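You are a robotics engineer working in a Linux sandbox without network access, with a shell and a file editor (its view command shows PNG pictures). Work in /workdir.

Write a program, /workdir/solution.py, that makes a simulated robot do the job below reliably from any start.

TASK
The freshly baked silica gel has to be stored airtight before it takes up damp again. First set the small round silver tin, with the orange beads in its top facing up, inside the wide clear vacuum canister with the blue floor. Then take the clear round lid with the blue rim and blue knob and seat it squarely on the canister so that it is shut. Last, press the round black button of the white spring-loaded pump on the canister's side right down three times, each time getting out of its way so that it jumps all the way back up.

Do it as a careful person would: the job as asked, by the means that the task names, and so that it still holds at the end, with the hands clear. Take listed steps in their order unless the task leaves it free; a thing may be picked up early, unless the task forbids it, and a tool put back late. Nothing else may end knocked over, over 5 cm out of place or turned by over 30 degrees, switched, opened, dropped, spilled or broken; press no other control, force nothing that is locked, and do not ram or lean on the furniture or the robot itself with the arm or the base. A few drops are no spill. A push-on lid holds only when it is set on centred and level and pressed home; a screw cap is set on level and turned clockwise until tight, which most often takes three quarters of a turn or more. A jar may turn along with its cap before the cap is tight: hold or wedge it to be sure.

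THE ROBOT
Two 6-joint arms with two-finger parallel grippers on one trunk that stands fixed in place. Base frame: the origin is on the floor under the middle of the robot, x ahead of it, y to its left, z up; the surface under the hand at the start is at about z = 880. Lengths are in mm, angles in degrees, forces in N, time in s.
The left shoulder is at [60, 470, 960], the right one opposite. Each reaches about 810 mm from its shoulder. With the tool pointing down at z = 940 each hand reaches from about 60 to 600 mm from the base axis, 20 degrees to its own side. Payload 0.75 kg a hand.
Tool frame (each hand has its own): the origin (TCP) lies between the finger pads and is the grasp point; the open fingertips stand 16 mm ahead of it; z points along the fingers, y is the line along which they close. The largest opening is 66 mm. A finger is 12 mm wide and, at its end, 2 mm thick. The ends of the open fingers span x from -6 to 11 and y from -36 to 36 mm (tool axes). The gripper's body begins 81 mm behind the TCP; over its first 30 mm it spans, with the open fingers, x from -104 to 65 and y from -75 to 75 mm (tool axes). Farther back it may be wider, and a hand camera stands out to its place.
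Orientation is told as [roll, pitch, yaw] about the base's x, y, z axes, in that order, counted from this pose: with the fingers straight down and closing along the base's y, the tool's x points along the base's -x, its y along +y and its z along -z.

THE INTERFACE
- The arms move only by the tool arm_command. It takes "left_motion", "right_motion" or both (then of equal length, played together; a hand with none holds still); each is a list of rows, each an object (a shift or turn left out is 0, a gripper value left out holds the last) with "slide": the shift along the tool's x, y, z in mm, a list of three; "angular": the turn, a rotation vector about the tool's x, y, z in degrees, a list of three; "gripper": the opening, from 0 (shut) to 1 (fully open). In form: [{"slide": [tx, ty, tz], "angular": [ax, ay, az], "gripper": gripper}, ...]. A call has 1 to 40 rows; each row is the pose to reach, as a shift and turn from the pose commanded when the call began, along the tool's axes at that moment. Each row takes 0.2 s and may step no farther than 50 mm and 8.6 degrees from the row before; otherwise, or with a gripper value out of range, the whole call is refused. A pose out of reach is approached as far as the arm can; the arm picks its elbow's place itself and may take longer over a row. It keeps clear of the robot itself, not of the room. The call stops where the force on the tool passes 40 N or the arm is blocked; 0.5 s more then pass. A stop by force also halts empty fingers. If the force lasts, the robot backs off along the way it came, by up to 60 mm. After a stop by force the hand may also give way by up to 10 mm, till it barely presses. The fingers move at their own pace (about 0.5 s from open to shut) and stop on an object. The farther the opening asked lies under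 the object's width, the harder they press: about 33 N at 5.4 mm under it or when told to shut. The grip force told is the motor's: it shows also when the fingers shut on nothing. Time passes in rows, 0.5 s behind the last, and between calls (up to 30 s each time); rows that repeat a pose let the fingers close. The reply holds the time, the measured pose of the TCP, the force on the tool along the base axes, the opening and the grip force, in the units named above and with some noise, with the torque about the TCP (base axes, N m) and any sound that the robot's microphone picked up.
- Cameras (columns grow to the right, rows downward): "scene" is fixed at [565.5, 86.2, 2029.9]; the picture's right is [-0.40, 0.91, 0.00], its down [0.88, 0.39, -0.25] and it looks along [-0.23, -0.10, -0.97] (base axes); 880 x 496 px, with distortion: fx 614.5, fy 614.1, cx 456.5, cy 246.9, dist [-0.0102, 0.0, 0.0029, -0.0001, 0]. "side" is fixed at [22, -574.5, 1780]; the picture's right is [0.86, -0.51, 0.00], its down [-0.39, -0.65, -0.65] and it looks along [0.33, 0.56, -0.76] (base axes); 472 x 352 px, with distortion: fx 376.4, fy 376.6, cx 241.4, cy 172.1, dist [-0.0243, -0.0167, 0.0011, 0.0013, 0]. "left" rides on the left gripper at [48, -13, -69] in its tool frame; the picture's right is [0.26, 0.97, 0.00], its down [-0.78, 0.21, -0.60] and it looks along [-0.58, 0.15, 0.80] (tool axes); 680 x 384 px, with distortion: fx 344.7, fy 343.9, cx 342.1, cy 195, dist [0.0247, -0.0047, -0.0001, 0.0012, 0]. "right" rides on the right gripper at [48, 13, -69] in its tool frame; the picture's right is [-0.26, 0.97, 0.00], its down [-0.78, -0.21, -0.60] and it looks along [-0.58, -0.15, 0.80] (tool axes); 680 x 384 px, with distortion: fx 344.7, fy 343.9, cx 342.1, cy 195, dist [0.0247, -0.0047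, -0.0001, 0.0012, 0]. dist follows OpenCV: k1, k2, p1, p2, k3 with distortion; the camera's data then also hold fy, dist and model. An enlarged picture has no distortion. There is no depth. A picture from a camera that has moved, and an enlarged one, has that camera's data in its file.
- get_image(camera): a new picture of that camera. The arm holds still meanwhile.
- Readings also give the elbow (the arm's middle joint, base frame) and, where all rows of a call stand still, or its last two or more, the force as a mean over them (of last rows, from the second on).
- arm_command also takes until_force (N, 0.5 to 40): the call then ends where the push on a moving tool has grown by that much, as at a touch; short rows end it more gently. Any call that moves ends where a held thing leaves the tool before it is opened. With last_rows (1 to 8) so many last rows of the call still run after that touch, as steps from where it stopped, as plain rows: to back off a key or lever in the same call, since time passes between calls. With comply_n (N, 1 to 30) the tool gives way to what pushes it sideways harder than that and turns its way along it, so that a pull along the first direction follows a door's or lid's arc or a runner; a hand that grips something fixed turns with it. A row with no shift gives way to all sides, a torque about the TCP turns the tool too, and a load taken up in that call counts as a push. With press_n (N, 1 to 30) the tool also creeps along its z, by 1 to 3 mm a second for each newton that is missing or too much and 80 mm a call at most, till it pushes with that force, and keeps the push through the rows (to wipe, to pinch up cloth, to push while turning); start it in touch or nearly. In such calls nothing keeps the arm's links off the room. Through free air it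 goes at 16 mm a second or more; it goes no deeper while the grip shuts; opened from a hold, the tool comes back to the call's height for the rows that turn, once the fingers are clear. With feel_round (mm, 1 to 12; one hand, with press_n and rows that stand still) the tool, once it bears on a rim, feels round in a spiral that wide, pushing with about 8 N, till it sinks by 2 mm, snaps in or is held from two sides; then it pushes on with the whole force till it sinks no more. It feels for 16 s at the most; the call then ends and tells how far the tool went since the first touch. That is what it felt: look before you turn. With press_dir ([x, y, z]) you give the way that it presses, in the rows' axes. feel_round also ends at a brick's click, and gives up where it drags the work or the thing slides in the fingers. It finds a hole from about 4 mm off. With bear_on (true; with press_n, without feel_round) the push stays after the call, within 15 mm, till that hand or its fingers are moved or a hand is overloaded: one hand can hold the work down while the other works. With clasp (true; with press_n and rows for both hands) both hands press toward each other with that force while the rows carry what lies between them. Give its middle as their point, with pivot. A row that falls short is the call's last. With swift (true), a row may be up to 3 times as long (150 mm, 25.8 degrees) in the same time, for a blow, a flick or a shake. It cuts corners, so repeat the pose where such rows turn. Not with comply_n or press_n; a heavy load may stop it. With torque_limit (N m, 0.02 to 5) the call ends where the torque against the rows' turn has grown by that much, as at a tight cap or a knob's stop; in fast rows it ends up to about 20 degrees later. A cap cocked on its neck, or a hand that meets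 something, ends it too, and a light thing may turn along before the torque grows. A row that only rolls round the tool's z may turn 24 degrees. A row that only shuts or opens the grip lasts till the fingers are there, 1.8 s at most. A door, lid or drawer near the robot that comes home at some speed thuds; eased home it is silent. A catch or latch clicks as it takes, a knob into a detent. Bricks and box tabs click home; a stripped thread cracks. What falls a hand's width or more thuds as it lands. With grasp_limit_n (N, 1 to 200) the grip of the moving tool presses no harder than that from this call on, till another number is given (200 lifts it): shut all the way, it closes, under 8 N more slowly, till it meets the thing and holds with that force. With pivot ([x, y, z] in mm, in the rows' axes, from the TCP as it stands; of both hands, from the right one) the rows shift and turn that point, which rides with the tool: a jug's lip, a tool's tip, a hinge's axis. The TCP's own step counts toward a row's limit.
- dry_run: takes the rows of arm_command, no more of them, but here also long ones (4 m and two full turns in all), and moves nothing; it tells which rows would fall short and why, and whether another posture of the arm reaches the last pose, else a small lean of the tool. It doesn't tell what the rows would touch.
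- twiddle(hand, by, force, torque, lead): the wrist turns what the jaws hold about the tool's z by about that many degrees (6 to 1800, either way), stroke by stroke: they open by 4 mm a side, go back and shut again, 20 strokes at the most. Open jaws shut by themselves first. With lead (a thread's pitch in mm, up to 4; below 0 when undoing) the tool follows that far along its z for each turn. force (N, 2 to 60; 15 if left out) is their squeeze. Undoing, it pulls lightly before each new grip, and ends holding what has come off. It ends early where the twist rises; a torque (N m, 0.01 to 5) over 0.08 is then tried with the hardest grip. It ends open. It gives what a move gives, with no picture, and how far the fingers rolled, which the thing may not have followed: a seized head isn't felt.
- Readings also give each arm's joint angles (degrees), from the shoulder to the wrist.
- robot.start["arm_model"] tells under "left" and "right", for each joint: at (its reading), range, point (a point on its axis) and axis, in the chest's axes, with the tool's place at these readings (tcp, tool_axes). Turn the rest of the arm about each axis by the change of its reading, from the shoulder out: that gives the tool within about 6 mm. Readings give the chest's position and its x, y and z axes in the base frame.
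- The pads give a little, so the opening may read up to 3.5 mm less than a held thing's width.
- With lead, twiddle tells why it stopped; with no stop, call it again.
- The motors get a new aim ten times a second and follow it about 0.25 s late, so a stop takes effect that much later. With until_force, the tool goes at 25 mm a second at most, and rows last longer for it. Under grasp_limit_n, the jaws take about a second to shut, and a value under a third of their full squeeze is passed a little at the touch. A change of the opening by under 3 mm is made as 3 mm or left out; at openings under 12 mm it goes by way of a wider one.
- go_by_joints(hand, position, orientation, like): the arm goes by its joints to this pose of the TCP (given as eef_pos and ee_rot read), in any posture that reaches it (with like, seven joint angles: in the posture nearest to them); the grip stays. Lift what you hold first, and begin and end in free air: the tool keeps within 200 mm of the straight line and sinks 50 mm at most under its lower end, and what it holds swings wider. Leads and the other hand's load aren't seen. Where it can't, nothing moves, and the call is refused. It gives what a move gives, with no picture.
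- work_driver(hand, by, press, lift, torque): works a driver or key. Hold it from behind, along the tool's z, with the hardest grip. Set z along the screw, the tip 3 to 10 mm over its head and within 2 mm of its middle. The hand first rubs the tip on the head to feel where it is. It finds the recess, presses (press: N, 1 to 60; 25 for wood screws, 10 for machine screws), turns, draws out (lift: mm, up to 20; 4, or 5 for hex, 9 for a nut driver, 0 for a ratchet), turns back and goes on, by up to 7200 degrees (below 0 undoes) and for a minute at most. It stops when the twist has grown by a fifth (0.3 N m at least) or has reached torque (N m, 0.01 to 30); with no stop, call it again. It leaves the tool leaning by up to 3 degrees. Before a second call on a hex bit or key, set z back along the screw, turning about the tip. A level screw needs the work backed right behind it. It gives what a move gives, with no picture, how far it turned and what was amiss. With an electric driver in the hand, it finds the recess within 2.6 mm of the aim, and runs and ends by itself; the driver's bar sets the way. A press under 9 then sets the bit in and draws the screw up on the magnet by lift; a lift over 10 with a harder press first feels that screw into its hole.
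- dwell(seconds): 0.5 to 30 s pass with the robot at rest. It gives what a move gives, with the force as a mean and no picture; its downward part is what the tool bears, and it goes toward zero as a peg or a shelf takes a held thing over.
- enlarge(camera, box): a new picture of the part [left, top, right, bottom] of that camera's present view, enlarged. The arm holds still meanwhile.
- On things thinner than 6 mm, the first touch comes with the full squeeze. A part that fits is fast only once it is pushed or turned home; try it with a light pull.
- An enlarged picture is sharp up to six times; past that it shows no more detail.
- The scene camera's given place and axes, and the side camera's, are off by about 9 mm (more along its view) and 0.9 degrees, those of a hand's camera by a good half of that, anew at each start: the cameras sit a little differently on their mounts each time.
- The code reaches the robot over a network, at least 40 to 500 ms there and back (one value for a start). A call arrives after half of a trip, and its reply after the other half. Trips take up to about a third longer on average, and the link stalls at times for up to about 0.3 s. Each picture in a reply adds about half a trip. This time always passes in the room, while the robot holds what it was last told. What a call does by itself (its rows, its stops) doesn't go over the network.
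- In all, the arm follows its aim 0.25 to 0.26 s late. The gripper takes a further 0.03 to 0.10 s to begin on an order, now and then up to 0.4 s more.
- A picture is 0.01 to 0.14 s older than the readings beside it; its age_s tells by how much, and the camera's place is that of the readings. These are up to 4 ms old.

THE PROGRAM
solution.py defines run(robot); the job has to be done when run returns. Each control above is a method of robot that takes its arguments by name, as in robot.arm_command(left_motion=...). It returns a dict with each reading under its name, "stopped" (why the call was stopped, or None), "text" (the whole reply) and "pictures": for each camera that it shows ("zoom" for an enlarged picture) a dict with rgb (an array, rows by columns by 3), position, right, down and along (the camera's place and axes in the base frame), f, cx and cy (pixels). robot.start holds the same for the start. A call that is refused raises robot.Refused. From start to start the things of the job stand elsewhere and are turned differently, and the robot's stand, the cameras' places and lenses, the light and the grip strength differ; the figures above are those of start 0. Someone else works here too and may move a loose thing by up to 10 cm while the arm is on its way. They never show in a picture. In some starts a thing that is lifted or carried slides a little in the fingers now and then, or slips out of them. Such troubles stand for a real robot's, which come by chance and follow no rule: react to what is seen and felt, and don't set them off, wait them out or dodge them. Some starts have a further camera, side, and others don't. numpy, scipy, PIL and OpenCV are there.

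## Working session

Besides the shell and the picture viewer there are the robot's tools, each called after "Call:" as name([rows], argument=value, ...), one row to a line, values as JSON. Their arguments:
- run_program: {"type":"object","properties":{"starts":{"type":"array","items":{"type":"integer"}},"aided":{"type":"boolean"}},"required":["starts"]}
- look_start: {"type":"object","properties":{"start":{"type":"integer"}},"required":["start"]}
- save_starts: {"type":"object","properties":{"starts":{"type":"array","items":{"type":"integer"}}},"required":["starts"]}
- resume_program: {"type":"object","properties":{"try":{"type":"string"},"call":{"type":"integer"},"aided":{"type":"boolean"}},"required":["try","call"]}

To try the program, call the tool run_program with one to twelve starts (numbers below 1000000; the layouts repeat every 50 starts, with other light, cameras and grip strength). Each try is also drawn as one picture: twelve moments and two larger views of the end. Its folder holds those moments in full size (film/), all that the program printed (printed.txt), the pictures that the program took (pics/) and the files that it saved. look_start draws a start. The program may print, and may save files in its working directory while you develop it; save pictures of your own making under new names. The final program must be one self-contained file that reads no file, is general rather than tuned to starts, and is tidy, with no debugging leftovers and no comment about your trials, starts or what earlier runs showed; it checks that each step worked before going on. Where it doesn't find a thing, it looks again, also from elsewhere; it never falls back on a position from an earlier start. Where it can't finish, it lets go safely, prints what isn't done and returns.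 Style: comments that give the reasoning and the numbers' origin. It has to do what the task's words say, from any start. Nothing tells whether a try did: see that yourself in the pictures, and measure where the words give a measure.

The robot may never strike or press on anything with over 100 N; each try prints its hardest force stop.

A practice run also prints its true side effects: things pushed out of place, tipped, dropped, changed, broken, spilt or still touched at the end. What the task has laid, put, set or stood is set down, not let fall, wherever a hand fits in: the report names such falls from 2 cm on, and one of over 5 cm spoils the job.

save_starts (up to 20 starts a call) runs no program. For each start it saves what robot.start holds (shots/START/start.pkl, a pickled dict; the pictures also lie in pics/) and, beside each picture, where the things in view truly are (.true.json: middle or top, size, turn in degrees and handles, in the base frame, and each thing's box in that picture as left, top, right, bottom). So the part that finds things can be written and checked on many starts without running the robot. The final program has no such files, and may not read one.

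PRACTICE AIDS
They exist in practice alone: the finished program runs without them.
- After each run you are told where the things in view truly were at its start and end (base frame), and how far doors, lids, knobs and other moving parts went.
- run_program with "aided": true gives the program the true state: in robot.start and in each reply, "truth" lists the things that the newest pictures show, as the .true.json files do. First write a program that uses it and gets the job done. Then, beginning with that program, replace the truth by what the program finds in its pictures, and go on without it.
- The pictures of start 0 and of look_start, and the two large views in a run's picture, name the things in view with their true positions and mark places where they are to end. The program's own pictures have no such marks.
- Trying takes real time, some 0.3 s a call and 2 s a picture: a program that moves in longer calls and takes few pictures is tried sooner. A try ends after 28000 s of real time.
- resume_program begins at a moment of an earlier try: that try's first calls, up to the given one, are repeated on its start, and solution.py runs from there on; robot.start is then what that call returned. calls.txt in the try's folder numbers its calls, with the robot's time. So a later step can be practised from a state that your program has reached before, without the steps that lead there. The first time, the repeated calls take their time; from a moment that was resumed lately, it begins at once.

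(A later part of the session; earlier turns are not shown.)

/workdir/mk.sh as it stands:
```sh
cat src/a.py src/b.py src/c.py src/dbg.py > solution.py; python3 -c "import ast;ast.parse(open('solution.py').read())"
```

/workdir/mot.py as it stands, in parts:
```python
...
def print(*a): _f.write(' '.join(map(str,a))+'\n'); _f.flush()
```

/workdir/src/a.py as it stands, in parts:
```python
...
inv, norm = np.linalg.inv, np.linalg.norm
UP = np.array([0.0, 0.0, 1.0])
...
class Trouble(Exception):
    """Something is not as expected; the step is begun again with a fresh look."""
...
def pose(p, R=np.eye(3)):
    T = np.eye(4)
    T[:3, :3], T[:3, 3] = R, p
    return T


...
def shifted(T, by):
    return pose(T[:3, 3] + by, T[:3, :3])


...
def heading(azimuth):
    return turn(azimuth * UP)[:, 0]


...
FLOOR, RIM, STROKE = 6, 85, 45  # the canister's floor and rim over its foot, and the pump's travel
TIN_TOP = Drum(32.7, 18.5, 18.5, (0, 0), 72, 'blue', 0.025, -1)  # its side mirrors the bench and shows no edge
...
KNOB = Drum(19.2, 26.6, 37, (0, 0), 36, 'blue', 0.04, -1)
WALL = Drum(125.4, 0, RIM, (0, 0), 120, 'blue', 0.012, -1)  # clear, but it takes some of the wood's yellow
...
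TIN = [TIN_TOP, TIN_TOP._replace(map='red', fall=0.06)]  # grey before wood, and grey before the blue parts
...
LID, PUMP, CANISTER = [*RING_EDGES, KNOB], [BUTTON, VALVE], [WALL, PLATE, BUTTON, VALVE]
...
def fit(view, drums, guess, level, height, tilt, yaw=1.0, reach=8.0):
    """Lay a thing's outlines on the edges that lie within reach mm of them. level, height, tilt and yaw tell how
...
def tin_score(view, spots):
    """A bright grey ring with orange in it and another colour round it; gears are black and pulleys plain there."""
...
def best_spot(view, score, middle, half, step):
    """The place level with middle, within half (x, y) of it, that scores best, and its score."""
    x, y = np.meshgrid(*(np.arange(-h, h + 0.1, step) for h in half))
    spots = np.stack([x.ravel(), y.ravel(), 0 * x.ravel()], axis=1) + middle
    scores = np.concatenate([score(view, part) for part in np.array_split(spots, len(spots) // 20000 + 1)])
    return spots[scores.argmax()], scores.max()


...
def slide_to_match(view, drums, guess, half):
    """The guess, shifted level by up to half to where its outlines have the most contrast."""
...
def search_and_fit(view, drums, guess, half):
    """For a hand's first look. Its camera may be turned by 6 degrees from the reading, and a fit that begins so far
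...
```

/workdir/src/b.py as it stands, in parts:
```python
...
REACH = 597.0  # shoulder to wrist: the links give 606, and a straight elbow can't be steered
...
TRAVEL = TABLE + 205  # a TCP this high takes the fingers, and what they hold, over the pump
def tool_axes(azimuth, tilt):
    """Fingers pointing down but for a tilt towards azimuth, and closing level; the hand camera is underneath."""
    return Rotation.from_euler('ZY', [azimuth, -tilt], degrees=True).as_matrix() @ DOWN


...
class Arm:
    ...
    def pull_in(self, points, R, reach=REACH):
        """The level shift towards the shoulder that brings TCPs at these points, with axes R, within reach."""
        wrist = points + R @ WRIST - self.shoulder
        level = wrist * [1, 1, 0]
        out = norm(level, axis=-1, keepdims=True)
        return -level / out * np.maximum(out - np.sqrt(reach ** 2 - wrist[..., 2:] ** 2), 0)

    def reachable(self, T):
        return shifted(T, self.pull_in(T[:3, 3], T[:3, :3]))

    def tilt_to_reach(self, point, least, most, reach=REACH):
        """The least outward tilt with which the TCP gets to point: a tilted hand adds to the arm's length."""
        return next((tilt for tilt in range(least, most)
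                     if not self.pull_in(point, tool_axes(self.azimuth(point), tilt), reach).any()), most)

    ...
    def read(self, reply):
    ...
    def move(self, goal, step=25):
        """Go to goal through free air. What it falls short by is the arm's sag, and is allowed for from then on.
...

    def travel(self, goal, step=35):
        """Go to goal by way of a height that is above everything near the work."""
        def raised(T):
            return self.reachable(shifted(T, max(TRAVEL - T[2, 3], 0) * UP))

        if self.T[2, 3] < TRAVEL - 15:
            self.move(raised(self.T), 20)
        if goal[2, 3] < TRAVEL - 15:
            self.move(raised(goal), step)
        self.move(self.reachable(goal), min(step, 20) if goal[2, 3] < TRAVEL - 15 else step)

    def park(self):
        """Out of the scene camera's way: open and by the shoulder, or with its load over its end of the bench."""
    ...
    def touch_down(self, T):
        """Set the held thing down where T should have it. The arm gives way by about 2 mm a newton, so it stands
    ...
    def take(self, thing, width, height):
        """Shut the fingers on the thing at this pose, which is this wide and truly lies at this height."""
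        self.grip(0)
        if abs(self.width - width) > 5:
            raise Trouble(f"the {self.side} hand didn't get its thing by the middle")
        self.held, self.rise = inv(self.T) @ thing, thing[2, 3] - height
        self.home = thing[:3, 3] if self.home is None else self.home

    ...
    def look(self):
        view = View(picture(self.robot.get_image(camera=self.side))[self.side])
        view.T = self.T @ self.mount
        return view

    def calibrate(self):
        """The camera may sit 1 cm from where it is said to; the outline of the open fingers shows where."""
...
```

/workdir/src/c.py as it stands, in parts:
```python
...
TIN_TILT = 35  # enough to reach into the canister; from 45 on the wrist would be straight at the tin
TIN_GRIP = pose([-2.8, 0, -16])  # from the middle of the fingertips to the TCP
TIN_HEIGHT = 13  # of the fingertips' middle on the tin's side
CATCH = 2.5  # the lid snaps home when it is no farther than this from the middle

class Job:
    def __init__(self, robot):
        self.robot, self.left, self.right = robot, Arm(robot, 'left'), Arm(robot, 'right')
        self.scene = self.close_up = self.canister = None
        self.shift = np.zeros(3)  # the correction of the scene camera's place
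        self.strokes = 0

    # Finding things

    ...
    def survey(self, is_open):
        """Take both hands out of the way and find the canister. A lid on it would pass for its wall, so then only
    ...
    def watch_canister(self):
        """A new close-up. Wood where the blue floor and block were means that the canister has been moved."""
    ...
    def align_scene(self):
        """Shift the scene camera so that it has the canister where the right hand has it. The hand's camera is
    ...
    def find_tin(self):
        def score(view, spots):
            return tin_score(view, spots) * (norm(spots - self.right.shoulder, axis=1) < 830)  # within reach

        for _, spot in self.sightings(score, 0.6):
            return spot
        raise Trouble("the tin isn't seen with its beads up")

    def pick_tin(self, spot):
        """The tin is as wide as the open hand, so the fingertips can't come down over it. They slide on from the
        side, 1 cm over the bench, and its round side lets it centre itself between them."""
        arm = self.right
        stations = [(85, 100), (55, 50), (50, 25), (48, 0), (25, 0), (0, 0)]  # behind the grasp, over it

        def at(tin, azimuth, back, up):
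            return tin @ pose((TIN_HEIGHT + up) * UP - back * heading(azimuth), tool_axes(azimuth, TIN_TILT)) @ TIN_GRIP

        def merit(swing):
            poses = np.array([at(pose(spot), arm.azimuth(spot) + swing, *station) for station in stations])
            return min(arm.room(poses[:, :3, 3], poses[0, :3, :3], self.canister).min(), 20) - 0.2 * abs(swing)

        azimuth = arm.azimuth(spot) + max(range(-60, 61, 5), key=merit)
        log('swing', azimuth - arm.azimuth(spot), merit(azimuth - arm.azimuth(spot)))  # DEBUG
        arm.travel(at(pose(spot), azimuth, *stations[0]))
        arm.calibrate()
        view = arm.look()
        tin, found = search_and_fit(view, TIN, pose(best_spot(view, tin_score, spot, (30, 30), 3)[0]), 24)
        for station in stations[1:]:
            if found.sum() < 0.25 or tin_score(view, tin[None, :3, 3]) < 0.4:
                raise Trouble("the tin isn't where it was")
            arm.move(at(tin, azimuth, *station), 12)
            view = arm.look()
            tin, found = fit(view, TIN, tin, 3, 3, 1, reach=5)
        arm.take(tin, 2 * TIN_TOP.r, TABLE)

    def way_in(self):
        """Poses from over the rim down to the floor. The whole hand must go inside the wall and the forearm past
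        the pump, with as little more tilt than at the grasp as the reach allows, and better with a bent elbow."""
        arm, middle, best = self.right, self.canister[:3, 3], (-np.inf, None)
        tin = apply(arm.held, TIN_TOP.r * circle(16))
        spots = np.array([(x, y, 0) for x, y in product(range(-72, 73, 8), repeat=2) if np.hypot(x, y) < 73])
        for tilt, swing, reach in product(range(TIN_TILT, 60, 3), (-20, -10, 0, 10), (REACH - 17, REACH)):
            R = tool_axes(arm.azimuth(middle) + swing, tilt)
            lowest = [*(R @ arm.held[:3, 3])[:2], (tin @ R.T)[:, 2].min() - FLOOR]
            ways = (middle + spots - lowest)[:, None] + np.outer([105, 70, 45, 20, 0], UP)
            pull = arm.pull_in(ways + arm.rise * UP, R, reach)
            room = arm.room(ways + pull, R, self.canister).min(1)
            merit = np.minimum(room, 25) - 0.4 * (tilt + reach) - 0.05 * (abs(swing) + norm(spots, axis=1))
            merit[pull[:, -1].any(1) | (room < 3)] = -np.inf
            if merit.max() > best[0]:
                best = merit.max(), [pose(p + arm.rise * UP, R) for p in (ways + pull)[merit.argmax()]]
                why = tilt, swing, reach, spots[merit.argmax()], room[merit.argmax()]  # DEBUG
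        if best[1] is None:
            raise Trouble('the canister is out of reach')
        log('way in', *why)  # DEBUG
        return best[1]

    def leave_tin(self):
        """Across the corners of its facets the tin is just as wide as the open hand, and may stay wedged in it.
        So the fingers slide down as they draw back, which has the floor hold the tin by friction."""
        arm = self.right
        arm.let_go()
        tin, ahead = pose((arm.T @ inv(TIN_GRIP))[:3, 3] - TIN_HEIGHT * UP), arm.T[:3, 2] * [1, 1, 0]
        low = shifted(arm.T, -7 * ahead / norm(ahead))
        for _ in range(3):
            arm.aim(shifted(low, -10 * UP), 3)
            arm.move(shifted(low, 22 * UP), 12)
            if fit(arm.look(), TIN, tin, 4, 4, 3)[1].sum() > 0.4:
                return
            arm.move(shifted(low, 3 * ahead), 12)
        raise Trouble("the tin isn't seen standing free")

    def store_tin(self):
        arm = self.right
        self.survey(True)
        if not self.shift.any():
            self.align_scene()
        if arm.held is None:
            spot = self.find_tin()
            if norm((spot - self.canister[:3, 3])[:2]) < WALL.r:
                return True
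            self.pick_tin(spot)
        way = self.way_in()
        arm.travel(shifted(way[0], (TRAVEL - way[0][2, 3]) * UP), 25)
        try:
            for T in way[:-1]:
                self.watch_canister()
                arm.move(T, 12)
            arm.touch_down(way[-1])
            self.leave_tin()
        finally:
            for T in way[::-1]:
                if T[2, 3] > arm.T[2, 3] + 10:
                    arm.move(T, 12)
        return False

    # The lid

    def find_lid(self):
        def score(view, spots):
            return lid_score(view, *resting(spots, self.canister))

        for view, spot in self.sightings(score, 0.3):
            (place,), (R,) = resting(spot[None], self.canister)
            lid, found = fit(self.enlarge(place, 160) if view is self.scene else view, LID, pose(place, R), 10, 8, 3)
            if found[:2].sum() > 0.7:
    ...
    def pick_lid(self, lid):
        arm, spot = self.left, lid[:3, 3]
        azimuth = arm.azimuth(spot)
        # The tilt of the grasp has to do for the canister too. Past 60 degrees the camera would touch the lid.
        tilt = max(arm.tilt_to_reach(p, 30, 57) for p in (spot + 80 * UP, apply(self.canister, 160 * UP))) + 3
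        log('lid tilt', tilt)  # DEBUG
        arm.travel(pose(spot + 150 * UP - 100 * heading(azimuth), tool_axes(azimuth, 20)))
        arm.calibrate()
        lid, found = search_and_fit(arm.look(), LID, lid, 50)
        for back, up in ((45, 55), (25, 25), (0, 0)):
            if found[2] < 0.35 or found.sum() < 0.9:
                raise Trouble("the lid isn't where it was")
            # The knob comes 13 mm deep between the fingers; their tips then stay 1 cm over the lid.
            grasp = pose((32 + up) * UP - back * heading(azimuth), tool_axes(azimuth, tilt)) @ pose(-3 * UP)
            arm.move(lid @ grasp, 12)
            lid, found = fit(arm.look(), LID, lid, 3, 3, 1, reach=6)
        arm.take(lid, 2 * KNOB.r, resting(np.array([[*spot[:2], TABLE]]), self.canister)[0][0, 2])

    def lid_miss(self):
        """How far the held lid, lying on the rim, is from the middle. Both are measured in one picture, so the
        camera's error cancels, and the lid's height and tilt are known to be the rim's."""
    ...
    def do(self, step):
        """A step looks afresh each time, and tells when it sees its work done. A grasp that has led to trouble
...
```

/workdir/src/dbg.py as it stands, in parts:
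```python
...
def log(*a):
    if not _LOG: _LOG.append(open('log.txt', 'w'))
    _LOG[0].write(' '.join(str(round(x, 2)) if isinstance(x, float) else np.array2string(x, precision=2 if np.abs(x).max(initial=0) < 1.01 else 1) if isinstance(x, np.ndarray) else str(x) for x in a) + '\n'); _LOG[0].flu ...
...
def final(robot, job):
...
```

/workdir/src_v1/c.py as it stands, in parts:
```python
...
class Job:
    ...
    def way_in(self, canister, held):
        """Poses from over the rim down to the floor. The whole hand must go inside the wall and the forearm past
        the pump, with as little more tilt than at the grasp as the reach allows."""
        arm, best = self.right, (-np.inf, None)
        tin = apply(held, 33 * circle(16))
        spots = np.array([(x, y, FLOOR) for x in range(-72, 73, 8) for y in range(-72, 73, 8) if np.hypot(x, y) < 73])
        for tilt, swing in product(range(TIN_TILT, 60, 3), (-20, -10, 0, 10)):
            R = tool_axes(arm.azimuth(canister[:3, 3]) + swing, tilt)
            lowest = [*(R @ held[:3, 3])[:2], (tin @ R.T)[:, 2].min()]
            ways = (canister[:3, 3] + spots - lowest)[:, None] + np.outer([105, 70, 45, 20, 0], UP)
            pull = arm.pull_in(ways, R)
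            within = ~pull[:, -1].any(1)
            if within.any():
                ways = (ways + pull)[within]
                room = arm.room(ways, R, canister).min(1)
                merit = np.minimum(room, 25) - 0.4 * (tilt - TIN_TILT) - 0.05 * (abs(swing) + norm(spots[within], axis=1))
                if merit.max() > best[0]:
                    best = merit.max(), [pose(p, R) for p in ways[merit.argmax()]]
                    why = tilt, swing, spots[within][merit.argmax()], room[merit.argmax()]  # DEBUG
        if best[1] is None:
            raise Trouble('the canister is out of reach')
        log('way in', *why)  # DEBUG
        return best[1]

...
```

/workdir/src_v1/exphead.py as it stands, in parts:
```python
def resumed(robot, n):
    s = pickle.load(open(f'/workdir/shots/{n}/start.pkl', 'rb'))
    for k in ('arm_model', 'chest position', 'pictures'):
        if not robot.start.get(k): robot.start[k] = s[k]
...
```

```bash
cd /workdir && ls runs | tail -30 && cat runs/025_start3/log.txt | cut -c1-220 | head -150
```

```text
020_start19
020_start22
020_start8
021_start17
021_start2
021_start20
021_start28
021_start3
021_start30
021_start33
021_start38
021_start4
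021_start5
021_start6
021_start7
022_start3
023_start3
024_start3
025_start10
025_start11
025_start12
025_start13
025_start14
025_start15
025_start16
025_start18
025_start3
025_start4
025_start7
025_start9
===== store_tin
  r [ 290 -475 1160] err [ 0.7 -2.6 -3.2] [ 1.   0.5 -0.1] sag [0 0 0] F [12  0 11] w 66.0  
  l [ 290  475 1160] err [ 1.   2.4 -4.5] [-1.   0.6  0.2] sag [0 0 0] F [ 1 -1  7] w 66.0  
sighting [ 556.5 -101.   880. ] 0.9530926
  fit1 pump S [502.8  50.1 877.5] [ 0.    0.   -0.35] [1. 1.] true [490.0, 60.0, 886.0]
  fit2 plate S [502.5  50.1 879.1] [-0.36  0.17 -0.13] [0.48 1.   1.  ] true [490.0, 60.0, 886.0]
  fit3 can S [502.3  49.8 878.1] [-0.29  0.31 -0.27] [0.81 0.45 1.   1.  ] true [490.0, 60.0, 886.0]
  r [ 385  -88 1125] err [-0.1  2.8 -2.3] [-1.6  0.2  0.1] sag [-1  3  3] F [-15 -19 -15] w 66.0  
right mount [-0.   1.4 -5.3 -0.1  0.1  0.1] 0.92
  fit4 can H [473.1  73.5 882.4] [2.4 2.  2.7] [0.63 0.38 0.92 0.79] true [490.0, 60.0, 886.0]
bare 0 81
shift [-13.    8.8   1.9] level [489.3  58.5 879.5]
sighting [ 350.  -230.5  880. ] 1.0
swing 0.0 20.0
  r [ 279 -289 1085] err [-1.6 -2.2  4.8] [ 0.9 -0.4  0.1] sag [-1  0  5] F [7 8 7] w 66.0  
  r [ 279 -289 1008] err [-1.2  1.4  0.1] [0.1 0.1 0.2] sag [1 2 1] F [-1 -1  7] w 66.0  
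  fit5 tin H [ 348.7 -219.4  885.7] [3.  0.2 0.1] [0.97 0.  ] true [352.0, -226.0, 891.0] 0
  r [ 301 -263  961] err [ 1.5 -1.   0.5] [-0.3  0.2 -0.1] sag [2 1 1] F [-2  0  8] w 66.0  
  fit6 tin H [ 352.2 -224.4  886.3] [ 2.7 -0.1  0.1] [1. 0.] true [352.0, -226.0, 891.0] 0
  r [ 308 -263  937] err [-0.3  1.   0.2] [ 0.2 -0.3 -0.4] sag [1 2 0] F [-1  0  7] w 66.0  
  fit7 tin H [ 352.2 -224.4  886.3] [ 2.7 -0.1  0.1] [0. 0.] true [384.0, -309.0, 891.0] 0
TROUBLE the tin isn't where it was
  r [ 308 -262 1085] err [ 1.6 -0.9 -0.9] [0.2 0.  0. ] sag [1 1 0] F [ 2  3 -8] w 66.0  
  r [ 290 -475 1160] err [-0.1 -0.1 -0.5] [0.4 0.  0.4] sag [-1  1  1] F [ -9   1 -10] w 66.0  
sighting [546.  -90.5 880. ] 0.96733344
  fit8 pump S [489.7  58.8 879.4] [ 0.   -0.   -0.33] [1. 1.] true [490.0, 60.0, 886.0]
  fit9 plate S [489.5  58.8 881.2] [-0.34  0.16 -0.14] [0.52 1.   1.  ] true [490.0, 60.0, 886.0]
  fit10 can S [489.4  58.5 880.2] [-0.3   0.28 -0.26] [0.81 0.52 1.   1.  ] true [490.0, 60.0, 886.0]
sighting [ 378.  -314.5  880. ] 1.0
swing 0.0 20.0
  r [ 295 -355 1085] err [-2.   0.3  0. ] [-0.2  0.1 -0.1] sag [-1  2  1] F [10  3  8] w 66.0  
  r [ 295 -355 1008] err [0.3 0.8 0.8] [-0.  -0.3  0. ] sag [1 1 1] F [-1  1  7] w 66.0  
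  fit11 tin H [ 383.6 -302.2  885.1] [ 2.2 -1.1  0.1] [1. 0.] true [384.0, -309.0, 891.0] 0
  r [ 327 -332  961] err [-1.1  1.5 -0.5] [-0.1  0.3 -0.1] sag [1 1 1] F [-2  1  8] w 66.0  
  fit12 tin H [ 385.8 -308.6  885. ] [ 1.8 -1.2  0.1] [1. 0.] true [384.0, -309.0, 891.0] 0
  r [ 334 -335  936] err [ 0.8 -1.4 -0.4] [-0.1 -0.1 -0.2] sag [ 2 -1  1] F [-2  1  6] w 66.0  
  fit13 tin H [ 386.8 -310.8  885.4] [ 1.9 -1.3  0.1] [1. 0.] true [384.0, -309.0, 891.0] 0
  r [ 337 -336  911] err [1.  0.4 0.7] [-0.1  0.2 -0.2] sag [1 0 2] F [0 0 9] w 66.0  
  fit14 tin H [ 387.5 -312.8  885.9] [ 1.9 -1.5  0.1] [1. 0.] true [384.0, -309.0, 891.0] 0
  r [ 358 -328  912] err [ 0.4 -0.8 -0.2] [ 0.2 -0.   0.1] sag [0 0 1] F [-8 -6  2] w 66.0  
  fit15 tin H [ 387.5 -312.9  885.7] [ 1.8 -1.3  0.1] [0.99 0.  ] true [384.0, -309.0, 891.0] 0
  r [ 381 -317  913] err [-0.9  1.9 -0.1] [-0.1  0.2  0.4] sag [0 1 1] F [-10  -6  -1] w 66.0  
  fit16 tin H [ 387.6 -310.7  885.2] [ 1.9 -1.1  0.1] [0.75 0.  ] true [385.0, -308.0, 891.0] 0
  r [ 381 -317  913] err [-0.5  2.4  0.3] [-0.3 -0.   0.1] sag [ 1 -1  1] F [-6 -5  2] w 64.5  
way in 35 0 597.0 [16 16  0] 20.07
  r [ 380 -314 1085] err [  0.8  -1.  -75.8] [-0.1 -0.3  0.1] sag [ 1 -1  1] F [-2 -1 -1] w 0.0 stopped in row 6 (right hand): the held thing left the tool; the comma 
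TROUBLE what the right hand held has slipped out
  r [ 381 -315 1009] err [ 0.3 -0.3  0. ] [ 0.  -0.1  0. ] sag [ 1 -1  1] F [3 0 2] w 66.0  
  r [ 381 -316 1085] err [ 0.8 -0.5 -0.9] [-0.6 -0.3 -0.1] sag [ 1 -1  1] F [ 4  1 -8] w 66.0  
  r [ 290 -475 1160] err [ 0.  -0.3  1.1] [ 0.6 -0.1  0. ] sag [ 0 -1  2] F [ -9   1 -12] w 66.0  
sighting [546.  -90.5 880. ] 0.9667969
  fit17 pump S [489.6  58.8 879.3] [ 0.   -0.   -0.32] [1. 1.] true [490.0, 60.0, 886.0]
  fit18 plate S [489.5  58.8 881.1] [-0.34  0.17 -0.13] [0.52 1.   1.  ] true [490.0, 60.0, 886.0]
  fit19 can S [489.3  58.5 880.1] [-0.29  0.3  -0.27] [0.81 0.48 1.   1.  ] true [490.0, 60.0, 886.0]
sighting [ 381.5 -314.5  880. ] 1.0
swing 0.0 20.0
  r [ 299 -355 1085] err [-0.5  0.1  0.2] [-0.4 -0.1 -0.1] sag [0 0 1] F [10  4  6] w 66.0  
  r [ 299 -355 1008] err [-0.4  0.1 -0.5] [ 0.  -0.   0.2] sag [0 0 1] F [-2 -1  7] w 66.0  
  fit20 tin H [ 386.8 -301.6  884.9] [ 2.2 -1.2  0.1] [1. 0.] true [388.0, -309.0, 891.0] 0
  r [ 330 -332  960] err [-0.7 -0.2 -0.1] [-0.2  0.1 -0.2] sag [ 1 -1  1] F [ 0 -1  9] w 66.0  
  fit21 tin H [ 388.8 -307.6  884.8] [ 1.8 -1.1  0.1] [1. 0.] true [388.0, -309.0, 891.0] 0
  r [ 337 -334  936] err [ 1.1 -1.1  0.2] [0.1 0.  0. ] sag [2 0 1] F [-1  0  9] w 66.0  
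  fit22 tin H [ 390.  -309.8  885.7] [ 1.9 -1.1  0.1] [1. 0.] true [388.0, -309.0, 891.0] 0
  r [ 340 -335  912] err [-0.   0.3  0.4] [ 0.1 -0.1  0. ] sag [0 1 1] F [-1  1  8] w 66.0  
  fit23 tin H [ 391.  -311.8  886.2] [ 1.9 -1.5  0.1] [1. 0.] true [388.0, -309.0, 891.0] 0
  r [ 362 -327  913] err [0.1 0.3 0.1] [-0.1  0.1  0.1] sag [0 1 1] F [-11  -3   2] w 66.0  
  fit24 tin H [ 390.4 -312.1  885.5] [ 1.8 -1.3  0.1] [0.94 0.  ] true [388.0, -309.0, 891.0] 0
  r [ 384 -316  913] err [-0.1  0.4 -0.7] [ 0.  -0.  -0.2] sag [0 0 1] F [-11  -6  -1] w 66.0  
  fit25 tin H [ 390.3 -312.1  885.2] [ 1.9 -1.1  0.1] [0.71 0.  ] true [388.0, -309.0, 891.0] 0
  r [ 384 -316  913] err [ 0.   0.7 -0.6] [-0.2  0.1 -0.4] sag [0 0 1] F [-10  -7   1] w 63.9  
way in 56 -20 580.0 [56 32  0] 25.36
  r [ 384 -315 1085] err [ -0.5   1.2 -61.8] [-0.3  0.2  0.4] sag [0 0 1] F [ 3 -1  0] w 0.0 stopped in row 6 (right hand): the held thing left the tool; the comma 
TROUBLE what the right hand held has slipped out
  r [ 383 -314 1023] err [-0.2  0.1 -0.1] [ 0.1  0.  -0. ] sag [0 0 1] F [2 0 0] w 66.0  
  r [ 383 -314 1085] err [ 0.3  0.1 -1.4] [-0.   0.1  0.4] sag [0 0 1] F [ 3  1 -9] w 66.0  
  r [ 290 -475 1160] err [ 1.  -1.1  0.8] [ 0.5 -0.3 -0.3] sag [0 0 3] F [ -9   1 -12] w 66.0  
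sighting [546.  -90.5 880. ] 0.96953696
  fit26 pump S [489.7  58.8 879.3] [ 0.   -0.   -0.33] [1. 1.] true [490.0, 60.0, 886.0]
  fit27 plate S [489.5  58.9 881.3] [-0.33  0.17 -0.15] [0.53 1.   1.  ] true [490.0, 60.0, 886.0]
  fit28 can S [489.4  58.6 880.2] [-0.28  0.32 -0.28] [0.81 0.53 1.   1.  ] true [490.0, 60.0, 886.0]
sighting [ 385.  -314.5  880. ] 1.0
swing 0.0 20.0
  r [ 302 -354 1085] err [-1.7  0.2  0.6] [-0.4  0.1  0.1] sag [-1  1  2] F [9 3 8] w 66.0  
  r [ 302 -354 1008] err [0.7 0.2 0.1] [ 0.1 -0.1 -0.1] sag [1 1 1] F [-2 -2  7] w 66.0  
  fit29 tin H [ 388.1 -303.2  885.1] [ 2.2 -1.1  0.1] [1. 0.] true [389.0, -310.0, 891.0] 0
  r [ 331 -333  961] err [-1.1  0.6 -0.3] [-0.2 -0.1  0.4] sag [0 0 1] F [-2  0  8] w 66.0  
  fit30 tin H [ 390.1 -309.1  885.1] [ 1.8 -1.1  0.1] [1. 0.] true [389.0, -310.0, 891.0] 0
  r [ 338 -335  936] err [ 0.1 -0.6  0.4] [ 0.1  0.1 -0.4] sag [1 0 2] F [0 0 8] w 66.0  
  fit31 tin H [ 391.1 -311.1  885.6] [ 1.9 -1.2  0.1] [1. 0.] true [389.0, -310.0, 891.0] 0
  r [ 341 -336  912] err [0.8 0.1 0.4] [ 0.  -0.2  0. ] sag [1 0 1] F [-2  0  7] w 66.0  
  fit32 tin H [ 392.  -313.1  886.1] [ 1.8 -1.5  0.1] [1. 0.] true [389.0, -310.0, 891.0] 0
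  r [ 363 -328  913] err [ 0.3  0.5 -0.1] [-0.1  0.1  0.2] sag [0 0 1] F [-11  -4   1] w 66.0  
  fit33 tin H [ 391.6 -313.1  885.5] [ 1.8 -1.4  0.1] [0.94 0.  ] true [389.0, -310.0, 891.0] 0
  r [ 385 -317  913] err [0.4 0.7 0.2] [-0.  -0.  -0.2] sag [0 0 1] F [-10  -6  -1] w 66.0  
  fit34 tin H [ 391.5 -313.2  885.2] [ 1.8 -1.1  0.1] [0.71 0.  ] true [389.0, -310.0, 891.0] 0
  r [ 385 -317  913] err [-0.1  1.4  0.4] [-0.3  0.1  0.2] sag [ 0 -1  1] F [-10  -3   0] w 63.9  
way in 35 0 597.0 [16 16  0] 20.96
  r [ 385 -316 1085] err [-1.2 -0.6 -2.8] [ 0.   0.6 -0. ] sag [ 0 -1  1] F [ 3  1 -8] w 63.9  
  r [ 463   24 1085] err [ 0.2  2.5 -7.2] [-0.9 -0.1  0. ] sag [1 0 3] F [-18 -24 -13] w 63.9  
bare 0 81
  r [ 481   46 1025] err [ 2.  -1.9 -1.1] [-0.2  0.1  0. ] sag [ 1 -3 11] F [-20 -22  -8] w 63.9  
bare 0 81
  r [489  57 990] err [ 0.5  0.7 -1.5] [-0.  -0.2 -0. ] sag [-1 -1 12] F [14 15  6] w 0.0 stopped in row 5 (right hand): the held thing left the tool; the comma 
  r [ 481   46 1025] err [-1.  -0.5  7.9] [ 1.  -0.7 -0.2] sag [-1 -1 12] F [ 8 10 -4] w 0.0  
TROUBLE what the right hand held has slipped out
  r [ 481   46 1025] err [-1.6 -0.9 12. ] [ 1.3 -0.8 -0.1] sag [0 0 4] F [ 1  1 -7] w 66.0  
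  r [ 466   29 1085] err [ 0.2 -0.1  0.3] [ 0.1 -0.  -0. ] sag [0 0 4] F [ 2  3 -8] w 66.0  
  r [ 290 -475 1160] err [-2.4 -3.4  1.1] [ 1.7 -0.5 -0.1] sag [-1  0  4] F [ 3  1 -7] w 66.0  
sighting [546.  -90.5 880. ] 0.9658865
  fit35 pump S [489.7  58.8 879.3] [ 0.   -0.   -0.33] [1. 1.] true [490.0, 60.0, 886.0]
  fit36 plate S [489.5  58.8 881.1] [-0.34  0.15 -0.13] [0.52 1.   1.  ] true [490.0, 60.0, 886.0]
  fit37 can S [489.4  58.6 880.1] [-0.3   0.3  -0.27] [0.81 0.5  1.   1.  ] true [490.0, 60.0, 886.0]
sighting [490.   42.5 880. ] 1.0
===== seat_lid
  fit38 pump S [488.9  58.7 880.1] [-0.3   0.3  -0.13] [1. 1.] true [490.0, 60.0, 886.0]
sighting [448. 347. 880.] 1.0
  fit39 lid S [450.1 348.3 879.4] [-0.16 -0.1   0.  ] [0.95 1.   1.  ] true [450.0, 350.0, 898.0] 0
off seat [-39.5 289.5 -84.4]
lid tilt 33
  l [ 355  378 1085] err [-1.8 -1.3  1.8] [0.4 0.2 0. ] sag [-1 -2  4] F [1 2 7] w 66.0  
  l [ 355  378 1029] err [-0.3 -0.5  0.1] [ 0.1 -0.2  0. ] sag [ 1 -1  3] F [ 0 -2  6] w 66.0  
left mount [-4.9  3.4  3.1 -0.6 -0.7  1.1] 0.96
  fit40 lid H [452.9 343.7 886.1] [-3.9 -1.3 -0.1] [0.28 0.4  0.83] true [450.0, 350.0, 898.0] 0
  l [406 364 973] err [ 0.4 -0.2 -0.3] [-0.1  0.2  0. ] sag [ 1 -1  3] F [ 0 -1  6] w 66.0  
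  fit41 lid H [451.9 350.  885.9] [-4.1 -1.2 -0.1] [0.17 0.28 0.86] true [450.0, 350.0, 898.0] 0
  l [425 362 944] err [-1.1 -0.5 -0.5] [ 0.1 -0.   0.2] sag [1 0 3] F [-12   2   0] w 66.0  
  fit42 lid H [451.3 352.7 885.4] [-3.9 -1.2 -0.1] [0.09 0.19 0.78] true [450.0, 350.0, 898.0] 0
  l [449 356 920] err [ 0.5  0.1 -0.1] [-0.5 -0.1 -0.2] sag [2 0 3] F [-12   2   2] w 66.0  
  fit43 lid H [452.3 351.5 886.5] [-3.6 -0.3 -0.1] [0.03 0.12 0.19] true [450.0, 350.0, 898.0] 0
  l [449 356 920] err [2.5 1.2 0.5] [-0.3 -0.5  0.2] sag [1 0 4] F [-3  3  3] w 39.3  
  l [ 452  357 1085] err [ 1.5  2.  -2. ] [ 0.4  0.2 -0.1] sag [1 0 4] F [  2  -1 -10] w 39.3  
  l [ 498   86 1091] err [ 1.2 -1.3 -4.7] [1.1 0.1 0.3] sag [ 0 -2  6] F [-17  14 -12] w 39.3  
bare 0 83
  l [ 497   81 1046] err [ 0.5  0.6 -3.4] [ 0.5  0.6 -0.2] sag [-1 -1 10] F [ 21 -17   4] w 39.3  
bare 0 83
  l [ 490   62 1018] err [-0.5  0.6  2.4] [-0.1 -0.3 -0.2] sag [-2 -1 14] F [3 0 5] w 39.3  
  l [490  62 992] err [ 1.5 -1.3 17.2] [-1.9 -1.5  0.6] sag [-1 -2 11] F [ 4 -4 15] w 39.6  
bare 0 83
  fit44 pump S [489.   58.7 880.1] [-0.3   0.3  -0.14] [1. 1.] true [490.0, 60.0, 886.0]
  fit45 lid S [492.1  60.1 965. ] [-0.19 -0.   -0.14] [0.59 0.78] true [493.0, 61.0, 983.0] 0
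miss [ 2.6  1.  -0.1]
  l [ 489   60 1021] err [ 0.2 -0.5  0.7] [-0.3 -0.2  0.3] sag [-1 -2 11] F [-15  15  -8] w 39.6  
  l [489  60 995] err [ 0.6 -0.5 14.8] [-1.1 -1.1  0.1] sag [-2 -1 11] F [ 5 -6 18] w 39.6  
bare 0 83
  fit46 pump S [489.1  59.4 880.1] [-0.3  0.3 -0.1] [1. 1.] true [490.0, 61.0, 886.0]
  fit47 lid S [489.8  58.7 965.6] [-0.21  0.04 -0.1 ] [0.64 0.82] true [491.0, 60.0, 985.0] 0
miss [ 0.2 -1.1  0.5]
  l [490  59 988] err [ 1.1 -0.9 21.1] [-1.6 -1.7  0.1] sag [-2 -1 11] F [ 3 -3 19] w 39.6  HEARD snap
  l [ 491   58 1009] err [ 0.2 -0.1 -0.2] [-0.1 -0.1 -0.1] sag [-2 -1 11] F [ 6 -8 10] w 39.6  
  l [ 491   58 1009] err [ 0.2  0.  -0.5] [-0.1 -0.1 -0.1] sag [-2 -1 11] F [-4  4  0] w 65.7  
```

```bash
cd /workdir && ls runs/025_start3 | head -80 && cat runs/025_start3/calls.txt | cut -c1-160 | sed -n 60,130p
```

```text
calls.txt
end.jpg
film
film.png
fit_001_pump.jpg
fit_001_pump.pkl
fit_002_plate.jpg
fit_002_plate.pkl
fit_003_can.jpg
fit_003_can.pkl
fit_004_can.jpg
fit_004_can.pkl
fit_005_tin.jpg
fit_005_tin.pkl
fit_006_tin.jpg
fit_006_tin.pkl
fit_007_tin.jpg
fit_007_tin.pkl
fit_008_pump.jpg
fit_008_pump.pkl
fit_009_plate.jpg
fit_009_plate.pkl
fit_010_can.jpg
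fit_010_can.pkl
fit_011_tin.jpg
fit_011_tin.pkl
fit_012_tin.jpg
fit_012_tin.pkl
fit_013_tin.jpg
fit_013_tin.pkl
fit_014_tin.jpg
fit_014_tin.pkl
fit_015_tin.jpg
fit_015_tin.pkl
fit_016_tin.jpg
fit_016_tin.pkl
fit_017_pump.jpg
fit_017_pump.pkl
fit_018_plate.jpg
fit_018_plate.pkl
fit_019_can.jpg
fit_019_can.pkl
fit_020_tin.jpg
fit_020_tin.pkl
fit_021_tin.jpg
fit_021_tin.pkl
fit_022_tin.jpg
fit_022_tin.pkl
fit_023_tin.jpg
fit_023_tin.pkl
fit_024_tin.jpg
fit_024_tin.pkl
fit_025_tin.jpg
fit_025_tin.pkl
fit_026_pump.jpg
fit_026_pump.pkl
fit_027_plate.jpg
fit_027_plate.pkl
fit_028_can.jpg
fit_028_can.pkl
fit_029_tin.jpg
fit_029_tin.pkl
fit_030_tin.jpg
fit_030_tin.pkl
fit_031_tin.jpg
fit_031_tin.pkl
fit_032_tin.jpg
fit_032_tin.pkl
fit_033_tin.jpg
fit_033_tin.pkl
fit_034_tin.jpg
fit_034_tin.pkl
fit_035_pump.jpg
fit_035_pump.pkl
fit_036_plate.jpg
fit_036_plate.pkl
fit_037_can.jpg
fit_037_can.pkl
fit_038_pump.jpg
fit_038_pump.pkl
60 78.4 s arm_command
61 80.0 s arm_command
62 80.1 s get_image
63 82.2 s arm_command
64 82.3 s get_image
65 83.9 s arm_command
66 84.0 s get_image
67 85.5 s arm_command
68 85.6 s get_image
69 87.0 s arm_command
70 87.1 s get_image
71 88.6 s arm_command
72 88.7 s get_image
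73 90.4 s arm_command
74 94.2 s arm_command
75 98.0 s arm_command
76 98.2 s enlarge
77 100.1 s arm_command
78 100.2 s enlarge
79 102.6 s arm_command
80 104.2 s arm_command
81 106.1 s arm_command
82 107.5 s arm_command
83 111.5 s arm_command
84 111.7 s get_image
85 111.9 s enlarge
86 112.5 s get_image
87 112.7 s enlarge
88 113.4 s enlarge
89 115.5 s arm_command
90 116.9 s arm_command
91 117.0 s get_image
92 117.2 s get_image
93 119.9 s arm_command
94 120.0 s get_image
95 121.5 s arm_command
96 121.6 s get_image
97 123.1 s arm_command
98 123.2 s get_image
99 125.0 s arm_command
100 127.6 s arm_command
101 130.8 s arm_command
102 130.9 s enlarge
103 132.2 s arm_command
104 132.3 s enlarge
105 133.8 s arm_command
106 135.7 s arm_command
107 135.8 s enlarge
108 137.2 s arm_command
109 139.0 s arm_command
110 139.1 s enlarge
111 140.3 s arm_command
112 141.3 s arm_command
113 142.9 s arm_command
114 144.6 s arm_command
115 145.8 s arm_command
116 149.2 s arm_command
117 149.3 s get_image
118 149.5 s enlarge
119 150.2 s enlarge
120 150.4 s get_image
121 150.6 s enlarge
122 153.6 s arm_command
123 153.7 s get_image
124 155.4 s arm_command
125 155.5 s get_image
126 156.9 s arm_command
127 157.0 s get_image
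128 158.9 s arm_command
129 159.9 s arm_command
130 160.1 s get_image
```

```bash
cd /workdir && mkdir -p old && cp -r src old/src_v2 && python3 - <<'EOF'
import re
p='src/c.py'; s=open(p).read()
def rep(a,b):
    global s
    assert s.count(a)==1,(s.count(a),a)
    s=s.replace(a,b)
rep("""TIN_GRIP = pose([-2.8, 0, -16])  # from the middle of the fingertips to the TCP
TIN_HEIGHT = 13  # of the fingertips' middle on the tin's side
""","""TIN_GRIP = pose([-2.8, 0, -16])  # from the middle of the fingertips to the TCP
TIN_HEIGHT, TIN_PAST = 9, 3  # the fingertips' middle grips this high on the tin's side, and this far past its axis
""")
rep("""        self.strokes = 0

""","""        self.set_down, self.retakes, self.strokes = False, 0, 0

""")
a=s.index("    def pick_tin(self, spot):"); b=s.index("    def way_in(self):")
s=s[:a]+'''    def pick_tin(self, spot, stations, tilts):
        """The tin is as wide as the open hand, so the fingertips can't come down over it. They slide on from the
        side, by way of stations (behind the grasp, over it), and its round side centres it between them."""
        arm = self.right

        def at(tin, back, up):
            tips = (TIN_HEIGHT + up) * UP + (TIN_PAST - back) * heading(azimuth)
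            return tin @ pose(tips, tool_axes(azimuth, tilt)) @ TIN_GRIP

        choices = []
        for swing, tilt in product(range(-60, 61, 5), tilts):
            azimuth = arm.azimuth(spot) + swing
            poses = np.array([at(pose(spot), *station) for station in stations])
            R, points = poses[0, :3, :3], poses[:, :3, 3]
            room = arm.room(np.r_[points, np.linspace(points[0], arm.raised(poses[0])[:3, 3], 8)], R, self.canister)
            if room.min() > 3 and not arm.pull_in(points, R).any():
                choices.append((min(room.min(), 20) - 0.2 * abs(swing) - 0.1 * abs(tilt - TIN_TILT), azimuth, tilt))
        if not choices:
            raise Trouble("the right hand has no room to take the tin")
        _, azimuth, tilt = max(choices)
        log('swing', azimuth - arm.azimuth(spot), 'tilt', tilt, 'merit', max(choices)[0])  # DEBUG
        arm.travel(at(pose(spot), *stations[0]))
        arm.calibrate()
        view = arm.look()
        tin, found = search_and_fit(view, TIN, pose(best_spot(view, tin_score, spot, (30, 30), 3)[0]), 24)
        for station in stations[1:]:
            if found.sum() < 0.25 or tin_score(view, tin[None, :3, 3]) < 0.4:
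                raise Trouble("the tin isn't where it was")
            arm.move(at(tin, *station), 12)
            view = arm.look()
            tin, found = fit(view, TIN, tin, 3, 3, 1, reach=5)
        self.set_down = False
        arm.take(tin, 2 * TIN_TOP.r, spot[2])

'''+s[b:]
rep("""with as little more tilt than at the grasp as the reach allows, and better with a bent elbow.""","""with as little more tilt than at the grasp as the reach allows.""")
rep("""        for tilt, swing, reach in product(range(TIN_TILT, 60, 3), (-20, -10, 0, 10), (REACH - 17, REACH)):
""","""        for tilt, swing in product(range(TIN_TILT, 60, 3), (-20, -10, 0, 10)):
""")
rep("arm.pull_in(ways + arm.rise * UP, R, reach)","arm.pull_in(ways + arm.rise * UP, R)")
rep("0.4 * (tilt + reach)","0.4 * tilt")
rep("why = tilt, swing, reach, spots","why = tilt, swing, spots")
rep("""        tin, ahead = pose((arm.T @ inv(TIN_GRIP))[:3, 3] - TIN_HEIGHT * UP), arm.T[:3, 2] * [1, 1, 0]
        low = shifted(arm.T, -7 * ahead / norm(ahead))
""","""        ahead = np.cross(arm.T[:3, 1], UP)
        tin = pose((arm.T @ inv(TIN_GRIP))[:3, 3] - TIN_HEIGHT * UP - TIN_PAST * ahead)
        low = shifted(arm.T, -10 * ahead)
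""")
rep("arm.move(shifted(low, 3 * ahead), 12)","arm.move(shifted(low, 2 * ahead), 12)")
a=s.index("    def store_tin(self):"); b=s.index("    # The lid\n")
s=s[:a]+'''    def set_tin_down(self, way):
        arm = self.right
        try:
            for T in way[:-1]:
                self.watch_canister()
                arm.move(T, 12)
            arm.touch_down(way[-1])
            self.set_down = True
            self.leave_tin()
        finally:
            for T in way[::-1]:
                if T[2, 3] > arm.T[2, 3] + 10:
                    arm.move(T, 12)

    def store_tin(self):
        arm = self.right
        self.survey(True)
        if not self.shift.any():
            self.align_scene()
        if arm.held is None:
            spot = self.find_tin()
            if norm((spot - self.canister[:3, 3])[:2]) < WALL.r:
                if self.set_down or self.retakes == 2:
                    return True
                print('the tin has slipped into the canister; it is taken up and set down properly')
                self.retakes += 1
                self.pick_tin(spot + FLOOR * UP, [(28, 45), (24, 22), (23, 0), (0, 0)], range(5, 51, 5))
                self.set_tin_down([shifted(arm.T, 15 * UP), arm.T])
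                return False
            self.pick_tin(spot, [(88, 104), (58, 54), (53, 27), (51, 0), (27, 0), (0, 0)], [TIN_TILT])
        way = self.way_in()
        arm.travel(shifted(way[0], (TRAVEL - way[0][2, 3]) * UP), 25)
        self.set_tin_down(way)
        return False

'''+s[b:]
rep("""            arm.move(lid @ grasp, 12)
            lid, found = fit(arm.look(), LID, lid, 3, 3, 1, reach=6)
""","""            arm.move(lid @ grasp, 12)
            view = arm.look()
            if up:  # not yet hidden by the fingers
                lid = slide_to_match(view, [KNOB], lid, 16)
            lid, found = fit(view, LID, lid, 3, 3, 1, reach=6)
""")
open(p,'w').write(s)
p='src/b.py'; s=open(p).read()
rep('''    def travel(self, goal, step=35):
        """Go to goal by way of a height that is above everything near the work."""
        def raised(T):
            return self.reachable(shifted(T, max(TRAVEL - T[2, 3], 0) * UP))

        if self.T[2, 3] < TRAVEL - 15:
            self.move(raised(self.T), 20)
        if goal[2, 3] < TRAVEL - 15:
            self.move(raised(goal), step)
''','''    def travel(self, goal, step=35):
        """Go to goal by way of a height that is above everything near the work."""
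        if self.T[2, 3] < TRAVEL - 15:
            self.move(self.raised(self.T), 20)
        if goal[2, 3] < TRAVEL - 15:
            self.move(self.raised(goal), step)
''')
rep('''    def tilt_to_reach(''','''    def raised(self, T):
        return self.reachable(shifted(T, max(TRAVEL - T[2, 3], 0) * UP))

    def tilt_to_reach(''')
open(p,'w').write(s)
EOF
python3 - <<'EOF'
import numpy as np
from scipy.spatial.transform import Rotation
DOWN=np.diag([-1.,1,-1])
R=Rotation.from_euler('ZY',[40,-35],degrees=True).as_matrix()@DOWN
print(R[:,2], np.cross(R[:,1],[0,0,1]))
EOF
cat > e1.py <<'EOF'
def run(robot):
    job = resumed(robot, 3)
    job.do(job.store_tin)
    job.right.park()
    final(robot, job)
EOF
cat src/a.py src/b.py src/c.py src/dbg.py src/exphead.py e1.py > solution.py; python3 -c "import ast;ast.parse(open('solution.py').read())"
```

```text
[ 0.43938504  0.36868783 -0.81915204] [ 0.76604444  0.64278761 -0.        ]
```

Call:
resume_program(try="runs/025_start3", call=83, aided=true)

```text
start 3: the program ran to its end; ended at 122 s after 12 calls; force stops 0; side effects: fresh gel was dropped, not set down; silica gel tin was let fall 5 cm into its place; picture: runs/026_start3/film.png
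truly, at the start (base frame, mm): silica gel tin middle [352.0, -226.0, 891.0], turned 165.0 degrees; vacuum canister inside top [490.0, 60.0, 886.0], turned 0.0 degrees; canister lid middle [450.0, 350.0, 898.0], turned 90.0 degrees; vacuum canister middle [490.0, 37.0, 922.0], turned 0.0 degrees; vacuum pump middle [440.0, -90.0, 1014.0], slid to -0.0 (shut 0.0, open 45.0); air valve middle [545.0, -90.0, 922.0], slid to -0.0 (shut 0.0, open 2.0)
truly, at the end (base frame, mm): silica gel tin middle [494.0, 52.0, 897.0], turned -166.0 degrees; vacuum canister inside top [490.0, 60.0, 886.0], turned 0.0 degrees; canister lid middle [450.0, 350.0, 898.0], turned 90.0 degrees; vacuum canister middle [490.0, 37.0, 922.0], turned 0.0 degrees; vacuum pump middle [440.0, -90.0, 1014.0], slid to -0.0 (shut 0.0, open 45.0); glue dauber middle [610.0, -480.0, 928.0], turned -90.0 degrees; star knob middle [618.0, 502.0, 897.0], turned 68.0 degrees; star knob middle [620.0, 441.0, 897.0], turned 36.0 degrees; filament spool middle [710.0, -499.0, 1169.0], turned -180.0 degrees; spiral vase middle [620.0, -350.0, 940.0], turned -43.0 degrees; star knob middle [619.0, 377.0, 897.0], turned 31.0 degrees; glue tin middle [610.0, -570.0, 885.0], turned 90.0 degrees; plate sponge middle [605.0, 670.0, 894.0]
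truly, parts that move: vacuum pump slides from 0 (shut) to 45 (open) mm: -0 at the start, -0 to -0 on the way, -0 at the end; air valve slides from 0 (shut) to 2 (open) mm: -0 at the start, -0 to -0 on the way, -0 at the end; assembly bench drawer three slides from 0 (shut) to 380 (open) mm: 0 at the start, 0 to 0 on the way, 0 at the end; assembly bench drawer four slides from 0 (shut) to 380 (open) mm: 0 at the start, 0 to 0 on the way, 0 at the end; assembly bench drawer two slides from 0 (shut) to 380 (open) mm: 0 at the start, 0 to 0 on the way, 0 at the end
the tin has slipped into the canister; it is taken up and set down properly
the right hand has no room to take the tin; looking again
the tin has slipped into the canister; it is taken up and set down properly
the right hand has no room to take the tin; looking again
```

```bash
cd /workdir && python3 - <<'EOF'
p='src/c.py'; s=open(p).read()
def rep(a,b):
    global s
    assert s.count(a)==1,(s.count(a),a)
    s=s.replace(a,b)
a=s.index("    def pick_tin(self, spot, stations, tilts):"); b=s.index("    def way_in(self):")
s=s[:a]+'''    def pick_tin(self, spot, stations, arms, tilts):
        """The tin is as wide as the open hand, so the fingertips can't come down over it. They slide on from the
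        side, by way of stations (behind the grasp, over it), and its round side centres it between them. Of the
        arms, tilts and sides to come from, those with most room are chosen. Gives the arm."""
        def at(tin, back, up):
            tips = (TIN_HEIGHT + up) * UP + (TIN_PAST - back) * heading(azimuth)
            return tin @ pose(tips, tool_axes(azimuth, tilt)) @ TIN_GRIP

        choices = {}
        for arm, swing, tilt in product(arms, range(-60, 61, 5), tilts):
            azimuth = arm.azimuth(spot) + swing
            poses = [at(pose(spot), *station) for station in stations]
            R, points = poses[0][:3, :3], np.array([arm.raised(poses[0]), *poses])[:, :3, 3]
            room = arm.room(np.linspace(points[:-1], points[1:], 4), R, self.canister).min()
            if room > 3 and not arm.pull_in(points[1:], R).any():
                choices[arm, azimuth, tilt] = min(room, 20) - 0.2 * abs(swing)
        if not choices:
            raise Trouble('no hand has room to take the tin')
        arm, azimuth, tilt = max(choices, key=choices.get)
        log(arm.side, 'swing', azimuth - arm.azimuth(spot), 'tilt', tilt, 'merit', max(choices.values()))  # DEBUG
        arm.travel(at(pose(spot), *stations[0]))
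        arm.calibrate()
        view = arm.look()
        tin, found = search_and_fit(view, TIN, pose(best_spot(view, tin_score, spot, (30, 30), 3)[0]), 24)
        for station in stations[1:]:
            if found.sum() < 0.25 or tin_score(view, tin[None, :3, 3]) < 0.4:
                raise Trouble("the tin isn't where it was")
            arm.move(at(tin, *station), 12)
            view = arm.look()
            tin, found = fit(view, TIN, tin, 3, 3, 1, reach=5)
        self.set_down = False
        arm.take(tin, 2 * TIN_TOP.r, spot[2])
        return arm

'''+s[b:]
rep('''    def leave_tin(self):''','''    def leave_tin(self, arm):''')
rep('''has the floor hold the tin by friction."""
        arm = self.right
''','''has the floor hold the tin by friction."""
''')
rep('''    def set_tin_down(self, way):
        arm = self.right
''','''    def set_tin_down(self, arm, way):
''')
rep("self.leave_tin()","self.leave_tin(arm)")
rep("""                self.pick_tin(spot + FLOOR * UP, [(28, 45), (24, 22), (23, 0), (0, 0)], range(5, 51, 5))
                self.set_tin_down([shifted(arm.T, 15 * UP), arm.T])
""","""                arm = self.pick_tin(spot + FLOOR * UP, [(45, 105), (30, 60), (24, 22), (23, 0), (0, 0)],
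                                    (self.right, self.left), range(0, 26, 5))
                self.set_tin_down(arm, [shifted(arm.T, 15 * UP), arm.T])
""")
rep("(27, 0), (0, 0)], [TIN_TILT])","(27, 0), (0, 0)], [arm], [TIN_TILT])")
rep("self.set_tin_down(way)","self.set_tin_down(arm, way)")
open(p,'w').write(s)
EOF
cat > e1.py <<'EOF'
def run(robot):
    job = resumed(robot, 3)
    job.do(job.store_tin)
    job.right.park()
    job.left.park()
    final(robot, job)
EOF
cat src/a.py src/b.py src/c.py src/dbg.py src/exphead.py e1.py > solution.py; python3 -c "import ast;ast.parse(open('solution.py').read())"
```

```text
(no output)
```

Call:
resume_program(try="runs/025_start3", call=83, aided=true)

```text
start 3: the program ran to its end; ended at 175 s after 52 calls; force stops 0; side effects: none; picture: runs/027_start3/film.png
truly, at the start (base frame, mm): silica gel tin middle [352.0, -226.0, 891.0], turned 165.0 degrees; vacuum canister inside top [490.0, 60.0, 886.0], turned 0.0 degrees; canister lid middle [450.0, 350.0, 898.0], turned 90.0 degrees; vacuum canister middle [490.0, 37.0, 922.0], turned 0.0 degrees; vacuum pump middle [440.0, -90.0, 1014.0], slid to -0.0 (shut 0.0, open 45.0); air valve middle [545.0, -90.0, 922.0], slid to -0.0 (shut 0.0, open 2.0)
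truly, at the end (base frame, mm): silica gel tin middle [502.0, 52.0, 897.0], turned -163.0 degrees; vacuum canister inside top [490.0, 60.0, 886.0], turned 0.0 degrees; canister lid middle [450.0, 350.0, 898.0], turned 90.0 degrees; vacuum canister middle [490.0, 37.0, 922.0], turned 0.0 degrees; vacuum pump middle [440.0, -90.0, 1014.0], slid to -0.0 (shut 0.0, open 45.0); glue dauber middle [610.0, -480.0, 928.0], turned -90.0 degrees; star knob middle [618.0, 502.0, 897.0], turned 68.0 degrees; filament spool middle [710.0, -499.0, 1169.0], turned -180.0 degrees; star knob middle [620.0, 441.0, 897.0], turned 36.0 degrees; spiral vase middle [620.0, -350.0, 940.0], turned -43.0 degrees; star knob middle [619.0, 377.0, 897.0], turned 31.0 degrees; glue tin middle [610.0, -570.0, 885.0], turned 90.0 degrees
truly, parts that move: vacuum pump slides from 0 (shut) to 45 (open) mm: -0 at the start, -0 to -0 on the way, -0 at the end; air valve slides from 0 (shut) to 2 (open) mm: -0 at the start, -0 to -0 on the way, -0 at the end
the tin has slipped into the canister; it is taken up and set down properly
what the left hand held has slipped out; looking again
the tin has slipped into the canister; it is taken up and set down properly
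```

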